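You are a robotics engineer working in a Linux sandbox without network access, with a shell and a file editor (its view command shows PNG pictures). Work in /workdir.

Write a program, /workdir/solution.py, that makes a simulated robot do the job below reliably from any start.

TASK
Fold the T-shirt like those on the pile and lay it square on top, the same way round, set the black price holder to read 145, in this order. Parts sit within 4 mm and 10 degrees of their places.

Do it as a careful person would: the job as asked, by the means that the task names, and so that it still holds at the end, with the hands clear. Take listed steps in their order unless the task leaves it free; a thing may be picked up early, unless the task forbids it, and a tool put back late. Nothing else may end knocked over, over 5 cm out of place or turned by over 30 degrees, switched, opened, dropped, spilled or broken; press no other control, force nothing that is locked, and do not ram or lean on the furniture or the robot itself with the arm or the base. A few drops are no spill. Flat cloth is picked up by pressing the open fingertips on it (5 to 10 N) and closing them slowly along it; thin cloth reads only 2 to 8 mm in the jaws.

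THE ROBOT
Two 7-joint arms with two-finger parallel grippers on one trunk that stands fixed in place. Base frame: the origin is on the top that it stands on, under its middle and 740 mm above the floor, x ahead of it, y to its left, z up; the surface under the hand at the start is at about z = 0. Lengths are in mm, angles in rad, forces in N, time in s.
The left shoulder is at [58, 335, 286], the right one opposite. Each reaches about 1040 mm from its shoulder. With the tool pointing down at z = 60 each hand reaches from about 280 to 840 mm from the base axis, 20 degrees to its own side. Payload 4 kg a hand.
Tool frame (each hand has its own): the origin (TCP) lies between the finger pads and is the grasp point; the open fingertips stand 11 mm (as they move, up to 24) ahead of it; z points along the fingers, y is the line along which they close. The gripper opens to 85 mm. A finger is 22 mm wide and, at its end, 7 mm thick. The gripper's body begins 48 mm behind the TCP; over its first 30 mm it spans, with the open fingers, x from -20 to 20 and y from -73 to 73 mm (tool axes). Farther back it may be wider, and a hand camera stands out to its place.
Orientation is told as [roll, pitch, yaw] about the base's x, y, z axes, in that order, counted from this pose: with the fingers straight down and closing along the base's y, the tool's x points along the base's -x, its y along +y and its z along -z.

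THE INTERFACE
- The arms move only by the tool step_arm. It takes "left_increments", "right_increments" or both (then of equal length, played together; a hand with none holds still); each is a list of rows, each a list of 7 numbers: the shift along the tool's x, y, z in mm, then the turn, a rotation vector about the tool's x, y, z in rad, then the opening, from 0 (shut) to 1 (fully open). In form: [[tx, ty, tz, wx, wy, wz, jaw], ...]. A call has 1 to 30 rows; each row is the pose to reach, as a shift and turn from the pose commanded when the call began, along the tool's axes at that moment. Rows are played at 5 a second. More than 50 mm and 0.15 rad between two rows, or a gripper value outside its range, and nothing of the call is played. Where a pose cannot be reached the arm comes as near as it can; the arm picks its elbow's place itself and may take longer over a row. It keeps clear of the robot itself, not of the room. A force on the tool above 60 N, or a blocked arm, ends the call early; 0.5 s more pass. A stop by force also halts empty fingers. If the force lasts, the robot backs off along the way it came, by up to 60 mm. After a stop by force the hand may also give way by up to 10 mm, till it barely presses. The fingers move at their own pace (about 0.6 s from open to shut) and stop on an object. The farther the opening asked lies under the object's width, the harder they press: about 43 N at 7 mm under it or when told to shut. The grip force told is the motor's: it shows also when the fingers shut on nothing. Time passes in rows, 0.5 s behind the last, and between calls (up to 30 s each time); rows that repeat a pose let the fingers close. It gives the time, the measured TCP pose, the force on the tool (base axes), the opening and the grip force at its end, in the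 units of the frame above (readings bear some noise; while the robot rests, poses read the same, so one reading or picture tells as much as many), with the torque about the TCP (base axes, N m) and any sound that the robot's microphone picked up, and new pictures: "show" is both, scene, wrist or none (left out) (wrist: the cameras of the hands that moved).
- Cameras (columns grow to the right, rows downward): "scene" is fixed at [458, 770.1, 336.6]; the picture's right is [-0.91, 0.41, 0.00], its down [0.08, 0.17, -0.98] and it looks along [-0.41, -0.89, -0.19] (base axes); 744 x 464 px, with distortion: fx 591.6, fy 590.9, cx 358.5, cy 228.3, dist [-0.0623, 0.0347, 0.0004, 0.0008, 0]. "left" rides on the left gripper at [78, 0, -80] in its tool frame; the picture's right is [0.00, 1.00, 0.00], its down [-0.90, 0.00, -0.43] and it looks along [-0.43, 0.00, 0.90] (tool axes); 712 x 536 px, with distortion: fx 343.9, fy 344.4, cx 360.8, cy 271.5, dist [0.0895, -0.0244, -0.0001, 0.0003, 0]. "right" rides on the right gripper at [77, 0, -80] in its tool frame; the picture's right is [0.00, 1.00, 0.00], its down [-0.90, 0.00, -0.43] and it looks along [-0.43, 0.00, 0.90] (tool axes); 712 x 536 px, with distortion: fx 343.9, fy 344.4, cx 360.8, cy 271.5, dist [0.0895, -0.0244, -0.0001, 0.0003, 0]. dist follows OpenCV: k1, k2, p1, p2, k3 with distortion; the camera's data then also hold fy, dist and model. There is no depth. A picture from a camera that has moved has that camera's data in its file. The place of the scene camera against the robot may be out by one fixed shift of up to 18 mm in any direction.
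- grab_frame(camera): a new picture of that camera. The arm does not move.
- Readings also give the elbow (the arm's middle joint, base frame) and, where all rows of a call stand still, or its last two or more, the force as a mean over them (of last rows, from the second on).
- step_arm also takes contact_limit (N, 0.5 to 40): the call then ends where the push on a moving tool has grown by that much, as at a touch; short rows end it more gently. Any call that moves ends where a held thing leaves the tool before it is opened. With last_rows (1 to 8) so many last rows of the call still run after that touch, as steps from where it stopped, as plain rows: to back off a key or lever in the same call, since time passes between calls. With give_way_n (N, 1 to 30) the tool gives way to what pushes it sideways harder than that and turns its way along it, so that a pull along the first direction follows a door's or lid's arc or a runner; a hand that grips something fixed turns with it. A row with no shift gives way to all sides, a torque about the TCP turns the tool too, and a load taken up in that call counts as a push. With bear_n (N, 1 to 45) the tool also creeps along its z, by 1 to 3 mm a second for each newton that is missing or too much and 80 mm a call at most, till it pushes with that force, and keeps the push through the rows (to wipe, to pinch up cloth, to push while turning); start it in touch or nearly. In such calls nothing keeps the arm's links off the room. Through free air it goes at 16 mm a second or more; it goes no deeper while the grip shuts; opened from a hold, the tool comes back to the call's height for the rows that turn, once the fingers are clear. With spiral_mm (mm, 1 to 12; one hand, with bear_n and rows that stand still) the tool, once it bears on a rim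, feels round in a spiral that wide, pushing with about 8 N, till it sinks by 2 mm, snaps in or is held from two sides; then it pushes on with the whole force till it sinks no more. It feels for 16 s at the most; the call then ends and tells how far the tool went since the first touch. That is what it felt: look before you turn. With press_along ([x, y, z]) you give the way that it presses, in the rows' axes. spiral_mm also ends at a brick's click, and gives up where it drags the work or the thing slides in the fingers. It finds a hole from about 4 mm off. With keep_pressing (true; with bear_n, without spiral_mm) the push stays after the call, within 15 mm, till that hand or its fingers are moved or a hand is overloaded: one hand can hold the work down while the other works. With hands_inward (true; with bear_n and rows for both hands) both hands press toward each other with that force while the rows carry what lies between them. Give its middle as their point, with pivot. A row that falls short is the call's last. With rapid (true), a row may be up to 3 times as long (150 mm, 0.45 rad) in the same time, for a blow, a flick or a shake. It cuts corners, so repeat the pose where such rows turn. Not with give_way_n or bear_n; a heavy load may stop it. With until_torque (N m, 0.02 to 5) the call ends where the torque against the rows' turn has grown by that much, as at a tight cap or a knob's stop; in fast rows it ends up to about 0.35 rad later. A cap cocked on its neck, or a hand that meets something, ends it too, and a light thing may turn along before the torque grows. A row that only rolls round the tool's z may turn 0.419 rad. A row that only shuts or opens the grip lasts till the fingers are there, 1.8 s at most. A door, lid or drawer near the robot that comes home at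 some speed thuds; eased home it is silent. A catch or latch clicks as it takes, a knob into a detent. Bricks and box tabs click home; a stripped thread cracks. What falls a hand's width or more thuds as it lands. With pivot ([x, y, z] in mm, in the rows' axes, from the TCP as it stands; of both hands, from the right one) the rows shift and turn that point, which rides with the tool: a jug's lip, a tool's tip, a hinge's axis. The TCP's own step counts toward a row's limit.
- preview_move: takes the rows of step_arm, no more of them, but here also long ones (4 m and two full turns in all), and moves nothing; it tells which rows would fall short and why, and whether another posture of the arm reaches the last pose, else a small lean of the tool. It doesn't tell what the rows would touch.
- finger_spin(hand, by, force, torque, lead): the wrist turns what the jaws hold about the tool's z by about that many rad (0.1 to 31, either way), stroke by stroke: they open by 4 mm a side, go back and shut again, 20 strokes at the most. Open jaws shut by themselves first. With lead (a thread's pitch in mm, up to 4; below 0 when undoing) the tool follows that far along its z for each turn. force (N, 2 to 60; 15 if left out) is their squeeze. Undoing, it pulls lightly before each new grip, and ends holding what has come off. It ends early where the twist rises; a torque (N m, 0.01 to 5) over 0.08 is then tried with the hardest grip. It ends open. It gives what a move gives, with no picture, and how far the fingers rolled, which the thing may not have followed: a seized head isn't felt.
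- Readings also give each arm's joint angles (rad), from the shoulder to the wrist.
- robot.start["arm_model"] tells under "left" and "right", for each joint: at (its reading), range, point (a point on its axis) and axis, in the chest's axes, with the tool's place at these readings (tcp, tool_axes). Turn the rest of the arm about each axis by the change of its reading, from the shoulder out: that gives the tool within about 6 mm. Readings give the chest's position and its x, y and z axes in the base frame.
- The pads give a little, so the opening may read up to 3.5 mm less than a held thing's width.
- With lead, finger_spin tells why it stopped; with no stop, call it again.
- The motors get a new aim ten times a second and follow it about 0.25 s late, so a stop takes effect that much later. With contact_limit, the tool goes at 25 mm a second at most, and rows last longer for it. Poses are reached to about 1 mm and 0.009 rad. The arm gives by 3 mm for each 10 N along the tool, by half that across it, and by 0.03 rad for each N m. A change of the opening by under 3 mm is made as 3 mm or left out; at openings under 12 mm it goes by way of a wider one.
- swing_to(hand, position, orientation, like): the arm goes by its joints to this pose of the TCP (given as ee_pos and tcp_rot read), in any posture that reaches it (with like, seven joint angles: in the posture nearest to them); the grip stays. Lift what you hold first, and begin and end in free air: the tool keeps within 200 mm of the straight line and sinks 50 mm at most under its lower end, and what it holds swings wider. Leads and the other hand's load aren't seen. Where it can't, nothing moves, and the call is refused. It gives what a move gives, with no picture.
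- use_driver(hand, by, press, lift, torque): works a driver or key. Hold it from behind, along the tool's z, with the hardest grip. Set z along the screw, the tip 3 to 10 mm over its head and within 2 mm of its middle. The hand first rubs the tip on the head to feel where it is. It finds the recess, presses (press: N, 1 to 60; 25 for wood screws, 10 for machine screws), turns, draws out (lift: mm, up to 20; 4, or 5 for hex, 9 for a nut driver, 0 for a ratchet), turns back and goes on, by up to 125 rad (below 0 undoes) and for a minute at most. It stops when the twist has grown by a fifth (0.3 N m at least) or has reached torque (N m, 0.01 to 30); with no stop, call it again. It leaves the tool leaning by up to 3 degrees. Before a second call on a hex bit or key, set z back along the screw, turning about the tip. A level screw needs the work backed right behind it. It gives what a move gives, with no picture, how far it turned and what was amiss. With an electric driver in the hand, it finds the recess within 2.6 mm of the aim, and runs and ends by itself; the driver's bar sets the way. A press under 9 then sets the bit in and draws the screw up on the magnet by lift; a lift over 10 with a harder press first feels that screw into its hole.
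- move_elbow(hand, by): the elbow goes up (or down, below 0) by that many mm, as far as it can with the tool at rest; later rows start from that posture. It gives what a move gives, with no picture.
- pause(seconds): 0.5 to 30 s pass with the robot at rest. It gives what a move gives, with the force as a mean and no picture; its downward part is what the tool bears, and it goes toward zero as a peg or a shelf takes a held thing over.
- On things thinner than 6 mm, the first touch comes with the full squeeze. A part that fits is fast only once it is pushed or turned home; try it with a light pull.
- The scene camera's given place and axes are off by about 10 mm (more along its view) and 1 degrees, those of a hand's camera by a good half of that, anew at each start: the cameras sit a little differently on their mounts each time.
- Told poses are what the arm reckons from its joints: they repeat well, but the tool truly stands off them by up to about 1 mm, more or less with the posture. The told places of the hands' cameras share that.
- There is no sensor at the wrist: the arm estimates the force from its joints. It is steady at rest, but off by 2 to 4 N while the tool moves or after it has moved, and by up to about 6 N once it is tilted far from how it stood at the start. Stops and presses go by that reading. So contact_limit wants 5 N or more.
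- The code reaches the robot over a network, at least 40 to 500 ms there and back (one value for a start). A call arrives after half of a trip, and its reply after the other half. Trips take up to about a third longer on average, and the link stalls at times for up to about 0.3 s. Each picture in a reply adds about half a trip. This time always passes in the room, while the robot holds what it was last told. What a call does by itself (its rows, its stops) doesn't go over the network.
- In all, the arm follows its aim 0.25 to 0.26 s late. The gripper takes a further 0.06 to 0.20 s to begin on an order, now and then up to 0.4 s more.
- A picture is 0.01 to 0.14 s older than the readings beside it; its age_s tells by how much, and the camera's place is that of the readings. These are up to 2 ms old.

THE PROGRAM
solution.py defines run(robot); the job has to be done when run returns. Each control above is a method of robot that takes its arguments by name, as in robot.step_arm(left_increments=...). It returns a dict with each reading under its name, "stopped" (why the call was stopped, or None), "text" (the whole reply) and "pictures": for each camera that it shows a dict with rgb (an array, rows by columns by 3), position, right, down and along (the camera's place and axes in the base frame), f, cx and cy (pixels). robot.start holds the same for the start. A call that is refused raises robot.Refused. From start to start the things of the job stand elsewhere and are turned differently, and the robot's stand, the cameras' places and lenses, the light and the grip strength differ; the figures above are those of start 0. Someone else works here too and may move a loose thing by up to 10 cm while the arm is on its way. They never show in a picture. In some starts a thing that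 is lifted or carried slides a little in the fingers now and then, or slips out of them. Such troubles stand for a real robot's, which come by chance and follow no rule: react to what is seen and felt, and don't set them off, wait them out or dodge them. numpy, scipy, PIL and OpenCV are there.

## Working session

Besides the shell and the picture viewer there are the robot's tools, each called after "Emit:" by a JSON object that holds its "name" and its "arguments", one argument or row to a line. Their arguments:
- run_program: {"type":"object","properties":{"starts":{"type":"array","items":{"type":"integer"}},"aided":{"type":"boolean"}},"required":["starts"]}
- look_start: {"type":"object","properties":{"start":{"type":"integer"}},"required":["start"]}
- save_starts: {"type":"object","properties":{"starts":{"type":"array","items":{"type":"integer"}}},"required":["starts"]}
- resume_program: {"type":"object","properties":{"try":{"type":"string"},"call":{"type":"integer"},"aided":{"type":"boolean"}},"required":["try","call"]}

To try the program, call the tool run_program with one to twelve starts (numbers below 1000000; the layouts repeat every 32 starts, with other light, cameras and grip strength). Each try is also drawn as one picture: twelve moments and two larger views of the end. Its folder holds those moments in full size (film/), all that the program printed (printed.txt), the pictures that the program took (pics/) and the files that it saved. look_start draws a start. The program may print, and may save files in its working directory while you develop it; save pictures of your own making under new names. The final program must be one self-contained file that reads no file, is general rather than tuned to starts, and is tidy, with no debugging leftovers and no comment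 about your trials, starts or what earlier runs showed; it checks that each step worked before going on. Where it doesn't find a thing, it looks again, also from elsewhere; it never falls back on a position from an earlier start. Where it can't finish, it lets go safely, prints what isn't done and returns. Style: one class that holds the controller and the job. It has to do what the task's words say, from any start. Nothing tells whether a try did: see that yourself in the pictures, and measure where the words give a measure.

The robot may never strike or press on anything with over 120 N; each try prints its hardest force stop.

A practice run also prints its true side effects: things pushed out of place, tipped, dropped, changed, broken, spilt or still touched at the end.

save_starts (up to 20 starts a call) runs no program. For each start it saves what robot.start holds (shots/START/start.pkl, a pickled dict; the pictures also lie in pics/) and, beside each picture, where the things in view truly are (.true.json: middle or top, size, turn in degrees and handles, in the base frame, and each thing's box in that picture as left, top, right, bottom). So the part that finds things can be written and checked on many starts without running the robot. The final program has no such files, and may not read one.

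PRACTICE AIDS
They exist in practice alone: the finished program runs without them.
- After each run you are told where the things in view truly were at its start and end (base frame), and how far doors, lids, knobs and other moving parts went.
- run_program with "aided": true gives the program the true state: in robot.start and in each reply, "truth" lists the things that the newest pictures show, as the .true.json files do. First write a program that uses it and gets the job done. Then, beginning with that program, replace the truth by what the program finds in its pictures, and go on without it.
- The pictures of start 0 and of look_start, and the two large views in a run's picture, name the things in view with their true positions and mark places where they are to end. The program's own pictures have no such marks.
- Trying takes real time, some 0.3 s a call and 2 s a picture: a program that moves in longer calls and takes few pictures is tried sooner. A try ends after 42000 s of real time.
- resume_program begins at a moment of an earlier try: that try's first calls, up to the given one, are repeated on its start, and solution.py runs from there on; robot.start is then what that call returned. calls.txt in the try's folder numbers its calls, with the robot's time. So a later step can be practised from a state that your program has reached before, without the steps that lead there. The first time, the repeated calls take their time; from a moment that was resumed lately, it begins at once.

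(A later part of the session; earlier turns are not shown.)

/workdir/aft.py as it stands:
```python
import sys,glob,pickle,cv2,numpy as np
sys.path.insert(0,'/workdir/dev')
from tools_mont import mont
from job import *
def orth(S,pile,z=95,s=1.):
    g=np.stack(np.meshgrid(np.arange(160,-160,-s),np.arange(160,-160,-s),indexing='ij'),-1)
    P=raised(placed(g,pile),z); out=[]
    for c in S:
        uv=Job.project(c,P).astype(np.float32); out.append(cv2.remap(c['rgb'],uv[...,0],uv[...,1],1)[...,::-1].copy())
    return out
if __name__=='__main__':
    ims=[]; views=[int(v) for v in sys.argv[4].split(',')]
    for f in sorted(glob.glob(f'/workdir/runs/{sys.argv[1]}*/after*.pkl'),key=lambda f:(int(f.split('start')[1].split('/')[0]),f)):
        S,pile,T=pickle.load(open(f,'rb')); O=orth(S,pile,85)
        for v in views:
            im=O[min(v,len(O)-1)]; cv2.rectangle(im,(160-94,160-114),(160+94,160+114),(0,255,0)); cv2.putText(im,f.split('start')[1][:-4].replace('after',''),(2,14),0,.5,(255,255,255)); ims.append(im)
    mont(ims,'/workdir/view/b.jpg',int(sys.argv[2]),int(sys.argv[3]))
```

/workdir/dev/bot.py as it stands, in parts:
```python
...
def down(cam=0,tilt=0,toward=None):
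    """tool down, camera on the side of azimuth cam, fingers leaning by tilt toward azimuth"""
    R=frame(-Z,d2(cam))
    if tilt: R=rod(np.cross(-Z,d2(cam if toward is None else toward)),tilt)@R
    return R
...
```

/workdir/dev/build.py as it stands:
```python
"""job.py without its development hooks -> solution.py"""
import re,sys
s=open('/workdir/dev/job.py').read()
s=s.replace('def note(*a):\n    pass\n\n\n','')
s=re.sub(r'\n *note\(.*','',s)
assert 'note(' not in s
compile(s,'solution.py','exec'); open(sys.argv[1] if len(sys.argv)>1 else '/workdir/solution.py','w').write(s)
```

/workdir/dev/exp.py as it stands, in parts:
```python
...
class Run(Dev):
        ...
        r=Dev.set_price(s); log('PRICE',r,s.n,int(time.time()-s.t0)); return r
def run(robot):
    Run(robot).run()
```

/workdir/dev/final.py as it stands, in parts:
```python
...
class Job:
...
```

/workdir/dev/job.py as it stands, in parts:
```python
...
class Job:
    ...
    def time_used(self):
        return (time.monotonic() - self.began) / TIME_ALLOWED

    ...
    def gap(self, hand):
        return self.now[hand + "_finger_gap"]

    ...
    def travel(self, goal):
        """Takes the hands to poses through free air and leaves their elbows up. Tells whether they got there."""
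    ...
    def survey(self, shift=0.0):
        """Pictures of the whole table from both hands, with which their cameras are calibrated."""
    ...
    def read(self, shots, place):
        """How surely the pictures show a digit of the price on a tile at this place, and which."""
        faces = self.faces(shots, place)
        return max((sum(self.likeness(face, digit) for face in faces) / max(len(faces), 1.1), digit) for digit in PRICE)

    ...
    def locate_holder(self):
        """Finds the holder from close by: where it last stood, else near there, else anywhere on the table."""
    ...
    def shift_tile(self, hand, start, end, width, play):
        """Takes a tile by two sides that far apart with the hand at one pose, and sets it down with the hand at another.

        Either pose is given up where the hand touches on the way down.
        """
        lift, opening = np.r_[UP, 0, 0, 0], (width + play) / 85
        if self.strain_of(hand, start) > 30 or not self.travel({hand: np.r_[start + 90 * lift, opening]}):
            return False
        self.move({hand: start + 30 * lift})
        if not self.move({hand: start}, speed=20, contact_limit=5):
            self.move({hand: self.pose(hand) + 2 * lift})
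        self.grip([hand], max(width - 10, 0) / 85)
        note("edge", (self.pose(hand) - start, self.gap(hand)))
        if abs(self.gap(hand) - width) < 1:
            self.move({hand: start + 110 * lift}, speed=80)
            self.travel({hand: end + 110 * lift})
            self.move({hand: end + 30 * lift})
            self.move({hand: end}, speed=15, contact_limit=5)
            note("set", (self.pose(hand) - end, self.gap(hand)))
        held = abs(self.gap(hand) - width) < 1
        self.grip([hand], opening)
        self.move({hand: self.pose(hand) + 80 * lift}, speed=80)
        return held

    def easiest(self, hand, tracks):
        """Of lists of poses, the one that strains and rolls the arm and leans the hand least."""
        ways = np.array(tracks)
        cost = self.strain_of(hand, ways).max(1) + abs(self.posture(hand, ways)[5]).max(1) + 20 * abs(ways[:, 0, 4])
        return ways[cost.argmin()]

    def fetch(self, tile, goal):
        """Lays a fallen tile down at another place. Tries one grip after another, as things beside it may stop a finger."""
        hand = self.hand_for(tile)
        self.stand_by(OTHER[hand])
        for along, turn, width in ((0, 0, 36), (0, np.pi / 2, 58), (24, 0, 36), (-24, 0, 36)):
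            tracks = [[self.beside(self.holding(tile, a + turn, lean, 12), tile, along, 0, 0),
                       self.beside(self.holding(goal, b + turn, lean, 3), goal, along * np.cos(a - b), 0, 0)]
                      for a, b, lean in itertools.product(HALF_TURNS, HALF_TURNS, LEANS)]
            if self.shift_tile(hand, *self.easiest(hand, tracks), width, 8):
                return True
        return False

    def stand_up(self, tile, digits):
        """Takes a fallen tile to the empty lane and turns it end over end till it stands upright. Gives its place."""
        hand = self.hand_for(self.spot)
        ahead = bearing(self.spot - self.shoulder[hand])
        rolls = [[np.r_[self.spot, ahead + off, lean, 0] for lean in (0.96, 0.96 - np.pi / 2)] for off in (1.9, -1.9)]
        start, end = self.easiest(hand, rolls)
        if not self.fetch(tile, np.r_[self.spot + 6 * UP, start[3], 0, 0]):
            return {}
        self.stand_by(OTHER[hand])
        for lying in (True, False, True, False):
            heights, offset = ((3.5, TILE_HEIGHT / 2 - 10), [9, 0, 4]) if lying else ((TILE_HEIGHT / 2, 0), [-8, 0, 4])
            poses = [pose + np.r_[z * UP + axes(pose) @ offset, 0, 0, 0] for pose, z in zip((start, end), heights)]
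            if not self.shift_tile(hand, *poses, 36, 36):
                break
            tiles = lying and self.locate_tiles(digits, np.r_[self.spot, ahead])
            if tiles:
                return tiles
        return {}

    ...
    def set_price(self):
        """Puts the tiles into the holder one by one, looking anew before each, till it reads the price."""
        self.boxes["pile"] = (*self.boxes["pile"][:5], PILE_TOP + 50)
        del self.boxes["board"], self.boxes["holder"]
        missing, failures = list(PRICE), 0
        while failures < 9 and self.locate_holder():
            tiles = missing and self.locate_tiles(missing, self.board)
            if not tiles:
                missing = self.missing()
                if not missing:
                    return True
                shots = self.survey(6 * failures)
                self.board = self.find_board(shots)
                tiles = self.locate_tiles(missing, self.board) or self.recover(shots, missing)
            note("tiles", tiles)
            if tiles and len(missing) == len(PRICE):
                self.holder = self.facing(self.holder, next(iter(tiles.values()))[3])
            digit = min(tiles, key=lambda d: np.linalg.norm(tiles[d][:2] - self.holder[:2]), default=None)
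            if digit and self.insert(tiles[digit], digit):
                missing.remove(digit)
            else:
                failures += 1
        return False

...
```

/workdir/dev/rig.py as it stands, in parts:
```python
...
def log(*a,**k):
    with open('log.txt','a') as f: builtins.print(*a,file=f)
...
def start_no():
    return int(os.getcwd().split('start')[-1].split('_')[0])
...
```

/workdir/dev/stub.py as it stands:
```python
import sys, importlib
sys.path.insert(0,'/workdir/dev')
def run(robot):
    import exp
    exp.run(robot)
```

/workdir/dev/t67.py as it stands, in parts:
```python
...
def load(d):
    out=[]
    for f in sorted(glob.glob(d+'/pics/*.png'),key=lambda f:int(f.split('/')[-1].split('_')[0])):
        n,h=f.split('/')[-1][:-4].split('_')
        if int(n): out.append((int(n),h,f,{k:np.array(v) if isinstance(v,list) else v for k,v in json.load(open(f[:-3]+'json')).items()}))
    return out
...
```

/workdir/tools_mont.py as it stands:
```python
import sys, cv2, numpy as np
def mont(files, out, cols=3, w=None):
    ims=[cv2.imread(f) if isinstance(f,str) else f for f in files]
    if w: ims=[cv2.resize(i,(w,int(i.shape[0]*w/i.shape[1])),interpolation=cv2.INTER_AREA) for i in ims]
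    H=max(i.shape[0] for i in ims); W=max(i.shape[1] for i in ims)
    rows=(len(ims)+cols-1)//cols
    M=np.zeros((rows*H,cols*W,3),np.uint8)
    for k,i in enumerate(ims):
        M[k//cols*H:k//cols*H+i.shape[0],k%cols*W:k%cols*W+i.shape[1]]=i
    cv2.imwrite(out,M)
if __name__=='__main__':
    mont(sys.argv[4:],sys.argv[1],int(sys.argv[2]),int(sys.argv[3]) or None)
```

```bash
cd /workdir/dev && python3 - <<'EOF'
s=open('job.py').read()
def rep(a,b):
    global s
    assert s.count(a)==1,(s.count(a),a)
    s=s.replace(a,b)
rep('''        Either pose is given up where the hand touches on the way down.
''','''        Either pose is given up where the hand touches on the way down. Tells whether it got hold, and whether it kept hold.
''')
rep('''not self.travel({hand: np.r_[start + 90 * lift, opening]}):
            return False
''','''not self.travel({hand: np.r_[start + 90 * lift, opening]}):
            return False, False
''')
rep('''        if abs(self.gap(hand) - width) < 1:
''','''        got = abs(self.gap(hand) - width) < 1
        if got:
''')
rep("        held = abs(self.gap(hand) - width) < 1\n","        kept = abs(self.gap(hand) - width) < 1\n")
rep('''80 * lift}, speed=80)
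        return held
''','''80 * lift}, speed=80)
        return got, kept
''')
rep('''            if self.shift_tile(hand, *self.easiest(hand, tracks), width, 8):
                return True
''','''            got, kept = self.shift_tile(hand, *self.easiest(hand, tracks), width, 8)
            if got:
                return kept
''')
rep("if not self.shift_tile(hand, *poses, 36, 36):","if not all(self.shift_tile(hand, *poses, 36, 36)):")
rep("while failures < 9 and self.locate_holder():","while failures < 13 and self.time_used() < 0.97 and self.locate_holder():")
rep("self.survey(6 * failures)","self.survey(4 * failures)")
open('job.py','w').write(s)
EOF
cp job.py job_c16.py; python3 build.py && python3 build.py final.py && awk 'length>130' ../solution.py | wc -l; diff solution_057.py ../solution.py | grep '^[0-9]' | tr '\n' ' '; echo; python3 - <<'EOF'
import glob,re,collections
R=collections.defaultdict(list)
for f in sorted(glob.glob('/workdir/runs/0*/log.txt')):
    m=re.findall(r' t=([\d.]+) T=(\d+)',open(f).read())
    if m and float(m[-1][0])>250: R[f.split('/')[3][:3]].append((float(m[-1][0]),int(m[-1][1])))
for r,v in list(R.items())[-22:]: print(r,len(glob.glob(f'/workdir/runs/{r}_*')),'ratio',round(sum(T for t,T in v)/sum(t for t,T in v),1),'longest',max(v,key=lambda x:x[1]))
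EOF
```

```text
0
13c13 182c182 1206c1206 1213c1213 1228c1228 1238c1238 1257c1257,1259 1263,1265c1265,1269 1269a1274 1371c1376 1451c1456 1454c1459,1460 1459c1465,1466 1464c1471 1467c1474 1470,1471c1477,1480 1478,1482c1487,1492 1497c1507 1509,1510c1519,1521 1519c1530 1521,1523c1532,1535 1525a1538 1533c1546 1539c1552 
033 8 ratio 8.0 longest (642.8, 4936)
036 1 ratio 2.2 longest (271.9, 594)
037 1 ratio 1.9 longest (255.4, 478)
040 1 ratio 1.3 longest (276.4, 369)
041 1 ratio 1.0 longest (257.0, 268)
042 1 ratio 1.3 longest (261.8, 332)
043 12 ratio 1.0 longest (530.1, 525)
044 6 ratio 0.9 longest (649.3, 551)
045 1 ratio 2.0 longest (567.7, 1162)
046 1 ratio 5.8 longest (756.1, 4361)
047 12 ratio 9.5 longest (696.2, 6465)
048 12 ratio 6.3 longest (1984.6, 10211)
049 6 ratio 1.0 longest (898.4, 814)
050 4 ratio 0.9 longest (1336.0, 1262)
051 8 ratio 0.9 longest (2325.4, 1955)
052 6 ratio 1.0 longest (1679.1, 1697)
053 12 ratio 5.3 longest (1230.5, 8695)
054 12 ratio 8.9 longest (876.1, 6764)
055 12 ratio 11.7 longest (1351.5, 16929)
058 6 ratio 1.1 longest (2357.1, 2664)
059 5 ratio 1.3 longest (1321.0, 1698)
```

```bash
cd /workdir/dev && cmp final.py ../solution.py && cp final.py solution_final.py && python3 - <<'EOF'
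e=open('exp.py').read()
e=e.replace("s.rec>3","s.rec>13")
e=e.replace("def run(robot):\n    Run(robot).run()",'''class Whole(final.Job):
    cut=False
    def call(s,control,**kw):
        if not s.cut and time.monotonic()-s.began>14000:
            s.cut=True; raise LookupError('wall-clock stop of the practice wrapper')
        r=final.Job.call(s,control,**kw); r.pop('truth',None)
        if 'left the tool' in r['text']: log('SLIP',r.get('clock'))
        return r
    def fold_shirt(s):
        r=final.Job.fold_shirt(s); log('FOLD',r,s.now['clock'],int(time.monotonic()-s.began)); return r
    def lay_out(s):
        log('CYCLE',s.now['clock']); return final.Job.lay_out(s)
    def recover(s,*a):
        log('RECOVER',s.now['clock']); return final.Job.recover(s,*a)
    def set_price(s):
        r=final.Job.set_price(s); log('PRICE',r,s.now['clock']); return r
def run(robot):
    if start_no()<480: return Run(robot).run()
    robot.start.pop('truth',None); Whole(robot).run()''')
open('exp.py','w').write(e)
EOF
python3 -c "import exp; print(exp.Whole)"; python3 -c "
import pickle; s=pickle.load(open('/workdir/shots/1/start.pkl','rb')); print(type(s),'clock' in s)"; cp stub.py ../solution.py
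```

```text
<class 'exp.Whole'>
<class 'dict'> True
```

Emit:
{"name": "run_program", "arguments": {
  "starts": [462,466,477,489,492,497,499,504,508,510,511],
  "aided": true
}}

```text
start 462: the program ran to its end; ended at 880 s after 400 calls; force stops 0; side effects: none; picture: runs/060_start462/film.png
truly, at the start (base frame, mm): blue t-shirt middle [318.0, -203.0, 32.0], its own corners (two of the hem, then the upper outer ends) [[314.0, -124.0, 1.0], [323.0, -196.0, 1.0], [220.0, -252.0, 1.0], [395.0, -148.0, 1.0]], the middle of its top edge [296.0, -287.0, 5.0], 20% lying open; price holder middle [317.0, -492.0, 18.0], turned 78.0 degrees; number tile middle [465.0, -516.0, 35.0], turned 89.0 degrees; number tile middle [405.0, -556.0, 35.0], turned 89.0 degrees; number tile middle [464.0, -596.0, 35.0], turned 89.0 degrees; folded t-shirt middle [365.0, 71.0, 58.0], turned 107.0 degrees; folded t-shirt middle [369.0, 72.0, 37.0], turned 107.0 degrees; number board middle [390.0, -556.0, 8.0], turned 89.0 degrees; folded t-shirt middle [359.0, 71.0, 16.0], turned 106.0 degrees; shirt board middle [364.0, 72.0, 3.0], turned 107.0 degrees
truly, at the end (base frame, mm): blue t-shirt middle [318.0, -203.0, 32.0], its own corners (two of the hem, then the upper outer ends) [[314.0, -124.0, 1.0], [323.0, -196.0, 1.0], [220.0, -252.0, 1.0], [395.0, -148.0, 1.0]], the middle of its top edge [296.0, -287.0, 5.0], 20% lying open; price holder middle [317.0, -494.0, 18.0], turned 77.0 degrees; number tile middle [306.0, -540.0, 47.0], turned 77.0 degrees; number tile middle [317.0, -493.0, 46.0], turned 77.0 degrees; number tile middle [327.0, -446.0, 44.0], turned 77.0 degrees; number board middle [390.0, -556.0, 8.0], turned 89.0 degrees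; brown duster middle [194.0, 347.0, 12.0], its own corners [[230.0, 286.0, 3.0], [239.0, 303.0, 5.0], [258.0, 306.0, 3.0], [242.0, 292.0, 20.0]], 30% lying open

start 466: the program ran to its end; ended at 1007 s after 431 calls; force stops 0; side effects: none; picture: runs/060_start466/film.png
truly, at the start (base frame, mm): blue t-shirt middle [322.0, -200.0, 35.0], its own corners (two of the hem, then the upper outer ends) [[366.0, -207.0, 1.0], [316.0, -227.0, 2.0], [206.0, -210.0, 1.0], [362.0, -142.0, 1.0]], the middle of its top edge [292.0, -199.0, 56.0], 18% lying open; price holder middle [265.0, -563.0, 17.0], turned 139.0 degrees; number tile middle [440.0, -498.0, 35.0], turned 102.0 degrees; number tile middle [389.0, -550.0, 35.0], turned 102.0 degrees; number tile middle [456.0, -576.0, 35.0], turned 102.0 degrees; number board middle [375.0, -553.0, 8.0], turned 102.0 degrees; folded t-shirt middle [323.0, 132.0, 58.0], turned 78.0 degrees; folded t-shirt middle [326.0, 131.0, 37.0], turned 79.0 degrees; folded t-shirt middle [320.0, 142.0, 16.0], turned 77.0 degrees; shirt board middle [322.0, 134.0, 3.0], turned 78.0 degrees; facecloth middle [154.0, -730.0, 24.0], its own corners [[175.0, -798.0, 18.0], [119.0, -743.0, 3.0], [85.0, -780.0, 9.0], [270.0, -663.0, 13.0]], 21% lying open
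truly, at the end (base frame, mm): blue t-shirt middle [322.0, -200.0, 35.0], its own corners (two of the hem, then the upper outer ends) [[366.0, -207.0, 1.0], [316.0, -227.0, 2.0], [206.0, -210.0, 1.0], [362.0, -142.0, 1.0]], the middle of its top edge [292.0, -200.0, 56.0], 18% lying open; price holder middle [265.0, -562.0, 17.0], turned 139.0 degrees; number tile middle [300.0, -593.0, 47.0], turned 139.0 degrees; number tile middle [262.0, -564.0, 45.0], turned 139.0 degrees; number tile middle [226.0, -532.0, 43.0], turned 139.0 degrees; number board middle [376.0, -553.0, 8.0], turned 101.0 degrees; brown duster middle [194.0, 347.0, 12.0], its own corners [[230.0, 286.0, 3.0], [239.0, 303.0, 5.0], [258.0, 306.0, 3.0], [242.0, 292.0, 20.0]], 30% lying open

start 477: the program ran to its end; ended at 1772 s after 703 calls; force stops 0; side effects: none; picture: runs/060_start477/film.png
truly, at the start (base frame, mm): blue t-shirt middle [322.0, -200.0, 35.0], its own corners (two of the hem, then the upper outer ends) [[366.0, -207.0, 1.0], [316.0, -227.0, 2.0], [206.0, -210.0, 1.0], [362.0, -142.0, 1.0]], the middle of its top edge [292.0, -199.0, 56.0], 18% lying open; price holder middle [262.0, -549.0, 17.0], turned -52.0 degrees; number tile middle [437.0, -492.0, 35.0], turned 95.0 degrees; number tile middle [381.0, -538.0, 35.0], turned 95.0 degrees; number tile middle [444.0, -572.0, 35.0], turned 95.0 degrees; folded t-shirt middle [386.0, 81.0, 58.0], turned 74.0 degrees; folded t-shirt middle [390.0, 79.0, 37.0], turned 75.0 degrees; folded t-shirt middle [384.0, 88.0, 16.0], turned 73.0 degrees; number board middle [366.0, -539.0, 8.0], turned 95.0 degrees; shirt board middle [385.0, 82.0, 3.0], turned 74.0 degrees
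truly, at the end (base frame, mm): blue t-shirt middle [322.0, -200.0, 35.0], its own corners (two of the hem, then the upper outer ends) [[366.0, -207.0, 1.0], [316.0, -227.0, 2.0], [206.0, -210.0, 1.0], [362.0, -142.0, 1.0]], the middle of its top edge [292.0, -200.0, 56.0], 18% lying open; price holder middle [259.0, -546.0, 17.0], turned -52.0 degrees; number tile middle [285.0, -583.0, 48.0], turned 128.0 degrees; number tile middle [254.0, -547.0, 45.0], turned 128.0 degrees; number tile middle [226.0, -509.0, 43.0], turned 128.0 degrees; number board middle [366.0, -539.0, 8.0], turned 95.0 degrees; brown duster middle [194.0, 347.0, 12.0], its own corners [[230.0, 286.0, 3.0], [239.0, 303.0, 5.0], [258.0, 306.0, 3.0], [242.0, 292.0, 20.0]], 30% lying open

start 489: the program ran to its end; ended at 1726 s after 757 calls; force stops 0; side effects: none; picture: runs/060_start489/film.png
truly, at the start (base frame, mm): blue t-shirt middle [300.0, -197.0, 32.0], its own corners (two of the hem, then the upper outer ends) [[304.0, -276.0, 1.0], [295.0, -204.0, 1.0], [398.0, -148.0, 1.0], [223.0, -252.0, 1.0]], the middle of its top edge [322.0, -113.0, 5.0], 20% lying open; price holder middle [283.0, -528.0, 17.0], turned -147.0 degrees; number tile middle [463.0, -514.0, 35.0], turned 87.0 degrees; number tile middle [401.0, -551.0, 35.0], turned 87.0 degrees; number tile middle [459.0, -594.0, 35.0], turned 87.0 degrees; number board middle [386.0, -550.0, 8.0], turned 87.0 degrees; folded t-shirt middle [383.0, 67.0, 58.0], turned 108.0 degrees; folded t-shirt middle [387.0, 68.0, 37.0], turned 109.0 degrees; folded t-shirt middle [377.0, 68.0, 16.0], turned 107.0 degrees; shirt board middle [382.0, 68.0, 3.0], turned 108.0 degrees; facecloth middle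 [154.0, -730.0, 24.0], its own corners [[175.0, -798.0, 18.0], [119.0, -743.0, 3.0], [86.0, -780.0, 9.0], [270.0, -663.0, 13.0]], 21% lying open
truly, at the end (base frame, mm): blue t-shirt middle [389.0, 64.0, 84.0], its own corners (two of the hem, then the upper outer ends) [[365.0, -37.0, 75.0], [322.0, 87.0, 75.0], [369.0, 92.0, 75.0], [398.0, 3.0, 90.0]], the middle of its top edge [283.0, 21.0, 70.0], 28% lying open; price holder middle [285.0, -529.0, 17.0], turned -147.0 degrees; number tile middle [241.0, -552.0, 43.0], turned 33.0 degrees; number tile middle [281.0, -527.0, 45.0], turned 33.0 degrees; number tile middle [323.0, -504.0, 47.0], turned 34.0 degrees; number board middle [388.0, -550.0, 8.0], turned 87.0 degrees; brown duster middle [194.0, 347.0, 12.0], its own corners [[230.0, 287.0, 3.0], [239.0, 304.0, 5.0], [258.0, 306.0, 3.0], [242.0, 292.0, 20.0]], 30% lying open

start 492: the program ran to its end; ended at 809 s after 310 calls; force stops 0; side effects: none; picture: runs/060_start492/film.png
truly, at the start (base frame, mm): blue t-shirt middle [296.0, -200.0, 35.0], its own corners (two of the hem, then the upper outer ends) [[252.0, -193.0, 1.0], [302.0, -173.0, 2.0], [412.0, -191.0, 1.0], [256.0, -258.0, 1.0]], the middle of its top edge [325.0, -201.0, 56.0], 18% lying open; price holder middle [283.0, -480.0, 17.0], turned -76.0 degrees; number tile middle [449.0, -521.0, 35.0], turned 93.0 degrees; number tile middle [391.0, -564.0, 35.0], turned 93.0 degrees; number tile middle [452.0, -601.0, 35.0], turned 93.0 degrees; folded t-shirt middle [313.0, 69.0, 58.0], turned 73.0 degrees; number board middle [376.0, -564.0, 8.0], turned 93.0 degrees; folded t-shirt middle [316.0, 67.0, 37.0], turned 74.0 degrees; folded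 t-shirt middle [311.0, 76.0, 16.0], turned 72.0 degrees; shirt board middle [312.0, 71.0, 3.0], turned 73.0 degrees
truly, at the end (base frame, mm): blue t-shirt middle [319.0, 67.0, 85.0], its own corners (two of the hem, then the upper outer ends) [[248.0, 27.0, 84.0], [275.0, 140.0, 80.0], [291.0, 46.0, 73.0], [306.0, 25.0, 83.0]], the middle of its top edge [216.0, 100.0, 70.0], 26% lying open; price holder middle [283.0, -480.0, 17.0], turned -76.0 degrees; number tile middle [294.0, -525.0, 47.0], turned 104.0 degrees; number tile middle [283.0, -478.0, 45.0], turned 104.0 degrees; number tile middle [272.0, -431.0, 42.0], turned 105.0 degrees; number board middle [376.0, -564.0, 8.0], turned 93.0 degrees; brown duster middle [194.0, 347.0, 12.0], its own corners [[230.0, 287.0, 3.0], [239.0, 304.0, 5.0], [258.0, 306.0, 3.0], [242.0, 292.0, 20.0]], 30% lying open

start 497: the program ran to its end; ended at 1030 s after 406 calls; force stops 0; side effects: none; picture: runs/060_start497/film.png
truly, at the start (base frame, mm): blue t-shirt middle [318.0, -203.0, 32.0], its own corners (two of the hem, then the upper outer ends) [[314.0, -124.0, 1.0], [323.0, -196.0, 1.0], [220.0, -252.0, 1.0], [395.0, -148.0, 1.0]], the middle of its top edge [296.0, -287.0, 5.0], 20% lying open; price holder middle [273.0, -574.0, 18.0], turned 40.0 degrees; number tile middle [431.0, -517.0, 35.0], turned 94.0 degrees; number tile middle [373.0, -560.0, 35.0], turned 94.0 degrees; number tile middle [436.0, -597.0, 35.0], turned 94.0 degrees; number board middle [358.0, -561.0, 8.0], turned 94.0 degrees; folded t-shirt middle [329.0, 118.0, 58.0], turned 112.0 degrees; folded t-shirt middle [333.0, 119.0, 37.0], turned 112.0 degrees; facecloth middle [154.0, -730.0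, 24.0], its own corners [[175.0, -798.0, 18.0], [119.0, -743.0, 3.0], [86.0, -780.0, 9.0], [270.0, -663.0, 13.0]], 21% lying open; folded t-shirt middle [323.0, 121.0, 16.0], turned 111.0 degrees; shirt board middle [327.0, 119.0, 3.0], turned 111.0 degrees
truly, at the end (base frame, mm): blue t-shirt middle [344.0, 124.0, 86.0], its own corners (two of the hem, then the upper outer ends) [[295.0, 73.0, 75.0], [267.0, 138.0, 79.0], [311.0, 112.0, 86.0], [323.0, 80.0, 84.0]], the middle of its top edge [244.0, 74.0, 70.0], 28% lying open; price holder middle [272.0, -574.0, 18.0], turned 40.0 degrees; number tile middle [234.0, -605.0, 44.0], turned 40.0 degrees; number tile middle [271.0, -575.0, 46.0], turned 40.0 degrees; number tile middle [307.0, -544.0, 47.0], turned 40.0 degrees; number board middle [358.0, -561.0, 8.0], turned 94.0 degrees

start 499: the program ran to its end; ended at 856 s after 307 calls; force stops 0; side effects: none; picture: runs/060_start499/film.png
truly, at the start (base frame, mm): blue t-shirt middle [318.0, -203.0, 32.0], its own corners (two of the hem, then the upper outer ends) [[314.0, -124.0, 1.0], [323.0, -196.0, 1.0], [220.0, -252.0, 1.0], [395.0, -148.0, 1.0]], the middle of its top edge [296.0, -287.0, 5.0], 20% lying open; price holder middle [263.0, -605.0, 17.0], turned -160.0 degrees; number tile middle [427.0, -517.0, 35.0], turned 94.0 degrees; number tile middle [370.0, -561.0, 35.0], turned 94.0 degrees; number tile middle [433.0, -597.0, 35.0], turned 94.0 degrees; folded t-shirt middle [394.0, 60.0, 58.0], turned 98.0 degrees; folded t-shirt middle [398.0, 60.0, 37.0], turned 99.0 degrees; folded t-shirt middle [387.0, 58.0, 16.0], turned 98.0 degrees; shirt board middle [392.0, 62.0, 3.0], turned 98.0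 degrees; number board middle [355.0, -562.0, 8.0], turned 94.0 degrees
truly, at the end (base frame, mm): blue t-shirt middle [401.0, 63.0, 85.0], its own corners (two of the hem, then the upper outer ends) [[337.0, 33.0, 76.0], [331.0, 108.0, 74.0], [391.0, 80.0, 74.0], [400.0, -2.0, 88.0]], the middle of its top edge [282.0, 51.0, 70.0], 27% lying open; price holder middle [263.0, -605.0, 17.0], turned -160.0 degrees; number tile middle [217.0, -622.0, 43.0], turned 20.0 degrees; number tile middle [262.0, -605.0, 45.0], turned 21.0 degrees; number tile middle [307.0, -588.0, 47.0], turned 20.0 degrees; number board middle [356.0, -562.0, 8.0], turned 94.0 degrees; brown duster middle [194.0, 347.0, 12.0], its own corners [[230.0, 286.0, 3.0], [239.0, 303.0, 5.0], [258.0, 306.0, 3.0], [242.0, 292.0, 20.0]], 30% lying open

start 504: the program ran to its end; ended at 1431 s after 489 calls; force stops 0; side effects: none; picture: runs/060_start504/film.png
truly, at the start (base frame, mm): blue t-shirt middle [322.0, -200.0, 35.0], its own corners (two of the hem, then the upper outer ends) [[366.0, -207.0, 1.0], [316.0, -227.0, 2.0], [206.0, -210.0, 1.0], [362.0, -142.0, 1.0]], the middle of its top edge [292.0, -199.0, 56.0], 18% lying open; price holder middle [353.0, -479.0, 18.0], turned -100.0 degrees; number tile middle [452.0, -521.0, 35.0], turned 78.0 degrees; number tile middle [385.0, -548.0, 35.0], turned 78.0 degrees; number tile middle [436.0, -599.0, 35.0], turned 78.0 degrees; folded t-shirt middle [313.0, 90.0, 58.0], turned 85.0 degrees; number board middle [371.0, -544.0, 8.0], turned 78.0 degrees; folded t-shirt middle [317.0, 89.0, 37.0], turned 86.0 degrees; folded t-shirt middle [309.0, 99.0, 16.0], turned 84.0 degrees; shirt board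 middle [312.0, 92.0, 3.0], turned 85.0 degrees; facecloth middle [154.0, -730.0, 24.0], its own corners [[175.0, -798.0, 18.0], [119.0, -743.0, 3.0], [85.0, -780.0, 9.0], [270.0, -663.0, 13.0]], 21% lying open
truly, at the end (base frame, mm): blue t-shirt middle [320.0, 86.0, 85.0], its own corners (two of the hem, then the upper outer ends) [[232.0, 36.0, 74.0], [257.0, 152.0, 78.0], [270.0, 92.0, 74.0], [355.0, 25.0, 84.0]], the middle of its top edge [211.0, 81.0, 70.0], 28% lying open; price holder middle [352.0, -480.0, 18.0], turned -100.0 degrees; number tile middle [344.0, -527.0, 47.0], turned 80.0 degrees; number tile middle [352.0, -479.0, 46.0], turned 80.0 degrees; number tile middle [360.0, -433.0, 44.0], turned 80.0 degrees; number board middle [370.0, -544.0, 8.0], turned 78.0 degrees; brown duster middle [194.0, 347.0, 12.0], its own corners [[230.0, 286.0, 3.0], [239.0, 303.0, 5.0], [258.0, 306.0, 3.0], [242.0, 292.0, 20.0]], 30% lying open

start 508: the program ran to its end; ended at 1669 s after 565 calls; force stops 0; side effects: none; picture: runs/060_start508/film.png
truly, at the start (base frame, mm): blue t-shirt middle [322.0, -200.0, 35.0], its own corners (two of the hem, then the upper outer ends) [[366.0, -207.0, 1.0], [316.0, -227.0, 2.0], [206.0, -210.0, 1.0], [362.0, -142.0, 1.0]], the middle of its top edge [292.0, -199.0, 56.0], 18% lying open; price holder middle [297.0, -477.0, 18.0], turned 115.0 degrees; number tile middle [455.0, -501.0, 35.0], turned 79.0 degrees; number tile middle [388.0, -529.0, 35.0], turned 79.0 degrees; number tile middle [440.0, -580.0, 35.0], turned 79.0 degrees; number board middle [374.0, -527.0, 8.0], turned 79.0 degrees; folded t-shirt middle [350.0, 106.0, 58.0], turned 102.0 degrees;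 folded t-shirt middle [354.0, 106.0, 37.0], turned 103.0 degrees; folded t-shirt middle [343.0, 103.0, 16.0], turned 101.0 degrees; shirt board middle [349.0, 107.0, 3.0], turned 102.0 degrees; facecloth middle [154.0, -730.0, 24.0], its own corners [[175.0, -798.0, 18.0], [119.0, -743.0, 3.0], [85.0, -780.0, 9.0], [270.0, -663.0, 13.0]], 21% lying open
truly, at the end (base frame, mm): blue t-shirt middle [336.0, -236.0, 6.0], its own corners (two of the hem, then the upper outer ends) [[182.0, -360.0, 10.0], [158.0, -90.0, 10.0], [485.0, -21.0, 1.0], [379.0, -414.0, 2.0]], the middle of its top edge [525.0, -281.0, 2.0], 81% lying open; price holder middle [297.0, -477.0, 18.0], turned 115.0 degrees; number tile middle [455.0, -501.0, 35.0], turned 79.0 degrees; number tile middle [388.0, -529.0, 35.0], turned 79.0 degrees; number tile middle [440.0, -580.0, 35.0], turned 79.0 degrees; number board middle [374.0, -527.0, 8.0], turned 79.0 degrees; brown duster middle [194.0, 347.0, 12.0], its own corners [[230.0, 286.0, 3.0], [239.0, 303.0, 5.0], [258.0, 306.0, 3.0], [242.0, 292.0, 20.0]], 30% lying open

start 510: the program ran to its end; ended at 1142 s after 404 calls; force stops 0; side effects: none; picture: runs/060_start510/film.png
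truly, at the start (base frame, mm): blue t-shirt middle [318.0, -203.0, 32.0], its own corners (two of the hem, then the upper outer ends) [[314.0, -124.0, 1.0], [323.0, -196.0, 1.0], [220.0, -252.0, 1.0], [395.0, -148.0, 1.0]], the middle of its top edge [296.0, -287.0, 5.0], 20% lying open; price holder middle [281.0, -539.0, 19.0], turned 74.0 degrees; number tile middle [447.0, -498.0, 35.0], turned 90.0 degrees; number tile middle [387.0, -537.0, 35.0], turned 90.0 degrees; number tile middle [447.0, -578.0, 35.0], turned 90.0 degrees; number board middle [372.0, -537.0, 8.0], turned 90.0 degrees; folded t-shirt middle [316.0, 106.0, 58.0], turned 95.0 degrees; folded t-shirt middle [319.0, 106.0, 37.0], turned 96.0 degrees; folded t-shirt middle [309.0, 106.0, 16.0], turned 94.0 degrees; shirt board middle [314.0, 107.0, 3.0], turned 95.0 degrees; facecloth middle [154.0, -730.0, 24.0], its own corners [[175.0, -798.0, 18.0], [119.0, -743.0, 3.0], [85.0, -780.0, 9.0], [270.0, -663.0, 13.0]], 21% lying open
truly, at the end (base frame, mm): blue t-shirt middle [327.0, 104.0, 85.0], its own corners (two of the hem, then the upper outer ends) [[274.0, 34.0, 73.0], [258.0, 173.0, 81.0], [268.0, 95.0, 75.0], [323.0, 53.0, 87.0]], the middle of its top edge [220.0, 81.0, 70.0], 28% lying open; price holder middle [281.0, -540.0, 19.0], turned 74.0 degrees; number tile middle [268.0, -586.0, 47.0], turned 74.0 degrees; number tile middle [280.0, -541.0, 47.0], turned 74.0 degrees; number tile middle [294.0, -495.0, 47.0], turned 74.0 degrees; number board middle [372.0, -538.0, 8.0], turned 90.0 degrees

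start 511: the program ran to its end; ended at 1715 s after 522 calls; force stops 0; side effects: none; picture: runs/060_start511/film.png
truly, at the start (base frame, mm): blue t-shirt middle [322.0, -200.0, 35.0], its own corners (two of the hem, then the upper outer ends) [[366.0, -207.0, 1.0], [316.0, -227.0, 2.0], [206.0, -210.0, 1.0], [362.0, -142.0, 1.0]], the middle of its top edge [292.0, -199.0, 56.0], 18% lying open; price holder middle [344.0, -513.0, 19.0], turned 71.0 degrees; number tile middle [452.0, -521.0, 35.0], turned 75.0 degrees; number tile middle [383.0, -544.0, 35.0], turned 75.0 degrees; number tile middle [431.0, -598.0, 35.0], turned 75.0 degrees; number board middle [369.0, -540.0, 8.0], turned 75.0 degrees; folded t-shirt middle [355.0, 133.0, 58.0], turned 75.0 degrees; folded t-shirt middle [359.0, 131.0, 37.0], turned 76.0 degrees; folded t-shirt middle [353.0, 141.0, 16.0], turned 75.0 degrees; shirt board middle [354.0, 134.0, 3.0], turned 75.0 degrees; facecloth middle [154.0, -730.0, 24.0], its own corners [[175.0, -798.0, 18.0], [119.0, -743.0, 3.0], [85.0, -780.0, 9.0], [270.0, -663.0, 13.0]], 21% lying open
truly, at the end (base frame, mm): blue t-shirt middle [318.0, -178.0, 5.0], its own corners (two of the hem, then the upper outer ends) [[394.0, -404.0, 10.0], [208.0, -340.0, 21.0], [176.0, -16.0, 19.0], [575.0, -148.0, -2.0]], the middle of its top edge [368.0, 2.0, 4.0], 84% lying open; price holder middle [344.0, -513.0, 19.0], turned 71.0 degrees; number tile middle [452.0, -521.0, 35.0], turned 75.0 degrees; number tile middle [383.0, -544.0, 35.0], turned 75.0 degrees; number tile middle [431.0, -598.0, 35.0], turned 75.0 degrees; number board middle [369.0, -540.0, 8.0], turned 75.0 degrees; brown duster middle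 [194.0, 347.0, 12.0], its own corners [[230.0, 286.0, 3.0], [239.0, 303.0, 5.0], [258.0, 306.0, 3.0], [242.0, 292.0, 20.0]], 30% lying open
```

```bash
cd /workdir && cp dev/solution_final.py solution.py; for d in runs/060_*; do echo "${d: -3}: $(grep -E '^(CYCLE|FOLD|SLIP|RECOVER|PRICE|Stopped|Not)' $d/log.txt | tr '\n' ';' | cut -c1-400) $(grep -c 'left the tool' $d/log.txt)"; done
```

```text
462: PRICE True 399 1179; 0
466: PRICE True 430 1450; 0
477: PRICE True 702 2195; 3
489: CYCLE 15.0;FOLD True 405.3 4372;SLIP 622.1;RECOVER 742.5;SLIP 815.7;RECOVER 984.2;SLIP 1057.8;RECOVER 1235.7;RECOVER 1451.5;PRICE True 1723.7; 0
492: CYCLE 19.9;FOLD True 529.0 5016;PRICE True 805.9; 0
497: CYCLE 15.1;SLIP 148.3;SLIP 547.5;FOLD True 760.4 6926;PRICE True 1025.4; 0
499: CYCLE 23.8;FOLD True 558.0 5184;PRICE True 850.5; 0
504: CYCLE 20.2;CYCLE 607.2;FOLD True 1134.2 9300;PRICE True 1426.5; 0
508: CYCLE 20.2;CYCLE 686.0;CYCLE 1076.2;CYCLE 1464.5;Stopped: wall-clock stop of the practice wrapper;Not done: the shirt is not folded onto the pile, and the holder does not read 145; 0
510: CYCLE 20.8;SLIP 239.1;FOLD True 684.4 6804;PRICE True 1137.5; 0
511: CYCLE 22.2;CYCLE 778.3;CYCLE 1331.5;Stopped: wall-clock stop of the practice wrapper;Not done: the shirt is not folded onto the pile, and the holder does not read 145; 0
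```

```bash
cd /workdir; cmp solution.py dev/solution_final.py && echo same; wc solution.py; ls; ls dev | tail -80
```

```text
same
 1605 11727 92729 solution.py
aft.py
cmp.py
dev
last.sh
pics
pics.py
pl.sh
runs
shots
show.sh
snaps.py
solution.py
start0
summ.sh
tl.sh
tools_grid.py
tools_list.py
tools_mont.py
tools_v.py
view
t17.py
t18.py
t19.py
t2.py
t20.py
t21.py
t22.py
t23.py
t24.py
t25.py
t26.py
t27.py
t28.py
t29.py
t3.py
t30.py
t31.py
t32.py
t33.py
t34.py
t35.py
t36.py
t37.py
t38.py
t39.py
t4.py
t40.py
t41.py
t42.py
t43.py
t44.py
t45.py
t46.py
t47.py
t48.py
t49.py
t5.py
t50.py
t51.py
t52.py
t53.py
t54.py
t55.py
t56.py
t57.py
t58.py
t59.py
t6.py
t60.py
t61.py
t62.py
t63.py
t64.py
t65.py
t66.py
t67.py
t68.py
t69.py
t7.py
t70.py
t71.py
t72.py
t73.py
t74.py
t75.py
t76.py
t77.py
t78.py
t79.py
t8.py
t80.py
t81.py
t82.py
t83.py
t9.py
track.py
truth056.txt
truth057.txt
ws.py
xfer.py
```

```bash
cd /workdir/dev; echo '{489:((383,67,108),(283,21)),492:((313,69,73),(216,100)),497:((329,118,112),(244,74)),499:((394,60,98),(282,51)),504:((313,90,85),(211,81)),510:((316,106,95),(220,81))}' > truth060.txt; cat t67.py; ls /workdir/runs | tail -5; ls /workdir/runs/060* | head -30; timeout 500 python3 t67.py 060
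```

```text
"""measures the end state of unaided runs from their pictures"""
import glob,json,sys,pickle,os
sys.path.insert(0,'/workdir')
from rig import *
from tools_mont import mont
from aft import orth
def load(d):
    out=[]
    for f in sorted(glob.glob(d+'/pics/*.png'),key=lambda f:int(f.split('/')[-1].split('_')[0])):
        n,h=f.split('/')[-1][:-4].split('_')
        if int(n): out.append((int(n),h,f,{k:np.array(v) if isinstance(v,list) else v for k,v in json.load(open(f[:-3]+'json')).items()}))
    return out
def shot(p): return {**p[3],'rgb':cv2.imread(p[2])[...,::-1].copy(),'open':True}
def prepare(d):
    P=load(d); b=offline(1); b.boxes={k:v for k,v in b.boxes.items() if k in('foot','pole')}
    if os.path.exists(d+'/state.pkl'): b.__dict__.update(pickle.load(open(d+'/state.pkl','rb'))); return b,P
    Q={h:[shot(p) for p in P[:10] if p[1]==h] for h in HANDS}; b.travel=lambda g:True; b.snapshot=lambda h:Q[h].pop(0)
    b.map_table(b.survey()); pickle.dump({k:getattr(b,k) for k in 'mount gains boxes pile holder board ahead edge wall hem_x lane spot'.split()},open(d+'/state.pkl','wb')); return b,P
def target(c,z):
    d=.987*c['along']-.16*c['down']; return (c['position']+d*(z-c['position'][2])/d[2])[:2]
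if __name__=='__main__':
    TR=eval(open(f'truth{sys.argv[1]}.txt').read()); ims=[]; pr=[]; R={}
    job.note=lambda k,a=None,c=None:R.__setitem__(k,a)
    for s,(pile,neck) in TR.items():
        d=f'/workdir/runs/{sys.argv[1]}_start{s}'; b,P=prepare(d)
        a=np.radians(pile[2]+90); b.pile=np.r_[pile[:2],b.pile[2]+wrap(2*(a-b.pile[2]))/2]
        V=[p for p in P[10:] if np.linalg.norm(target(p[3],66)-b.pile[:2])<25 and p[3]['position'][2]<412]; S=[b.corrected(p[1],shot(p)) for p in V[-5:] if p[0]>V[-1][0]-16]
        Q=[S,[]]; b.views=lambda *a:Q.pop(0); b.grip=lambda *a:0; b.misfit(0); m=R['misfit']
        H=b.relief(S); pts=PILE_GRID[H>0]; pl,half,fill,ex=b.find_box(PILE_GRID[::2,::2][H[::2,::2]>0],0.); col=b.find_collar(S,H)[0]
        print(s,'views',len(V),len(S),'size',(2*half).round(),'mid',pl[:2].round(),'turn',round(np.degrees(pl[2])),'fill',round(fill,2),'ex',round(ex),'beyond',(pts.max(0)-FOLDED).round(),(-pts.min(0)-FOLDED).round(),'high',(m[7]+51 if len(m) else None),'collar',col,'true',local(neck,b.pile).round(),'M',m.round().max(initial=-99))
        im=orth(S,b.pile,90)[1]; cv2.rectangle(im,(160-94,160-114),(160+94,160+114),(0,255,0)); cv2.putText(im,str(s),(2,14),0,.5,(255,255,255)); ims.append(im)
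        pickle.dump((S,b.pile,None),open(d+'/after9.pkl','wb'))
        im=cv2.imread(P[-2][2])[0:400,110:610].copy(); cv2.putText(im,str(s),(2,24),0,.9,(255,255,255),2); pr.append(im)
    mont(ims,'/workdir/view/b.jpg',6,320); mont(pr,'/workdir/view/a.jpg',6,300)
060_start499
060_start504
060_start508
060_start510
060_start511
/workdir/runs/060_start462:
calls.txt
film
film.png
log.txt
m003_left.pkl
m004_right.pkl
m006_left.pkl
m007_right.pkl
m009_left.pkl
m010_right.pkl
m012_left.pkl
m013_right.pkl
m015_left.pkl
m016_right.pkl
m019_right.pkl
m021_right.pkl
m024_right.pkl
m026_right.pkl
m028_right.pkl
m030_right.pkl
m032_right.pkl
m034_right.pkl
m036_right.pkl
m038_right.pkl
m040_right.pkl
m054_scene.pkl
m056_right.pkl
m058_right.pkl
m061_right.pkl
489 views 8 5 size [225. 184.] mid [4. 3.] turn 1 fill 0.96 ex 10 beyond [12. 12.] [-2.  2.] high 42.0 collar [126.  12.] true [109.  13.] M -2.0
492 views 8 5 size [217. 181.] mid [ 1. -0.] turn -1 fill 0.97 ex 10 beyond [6. 2.] [-4. -2.] high 42.0 collar [118.  -1.] true [102.  -1.] M -5.0
497 views 8 5 size [218. 188.] mid [-8. -1.] turn 3 fill 0.97 ex 12 beyond [ 2. 10.] [6. 4.] high 44.0 collar [118.  18.] true [95.  9.] M -2.0
499 views 8 5 size [228. 179.] mid [ 3. -2.] turn 0 fill 0.97 ex 11 beyond [16.  0.] [-0.  8.] high 44.0 collar [121.  -4.] true [112.  -7.] M -4.0
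504 views 16 5 size [216. 191.] mid [2. 1.] turn 1 fill 0.96 ex 9 beyond [ 6. 10.] [-4.  6.] high 40.0 collar [116.  21.] true [101.  18.] M 1.0
510 views 8 5 size [216. 192.] mid [-4. -1.] turn 1 fill 0.97 ex 11 beyond [ 4. 10.] [0. 8.] high 50.0 collar [108.  15.] true [98. 17.] M -1.0
```

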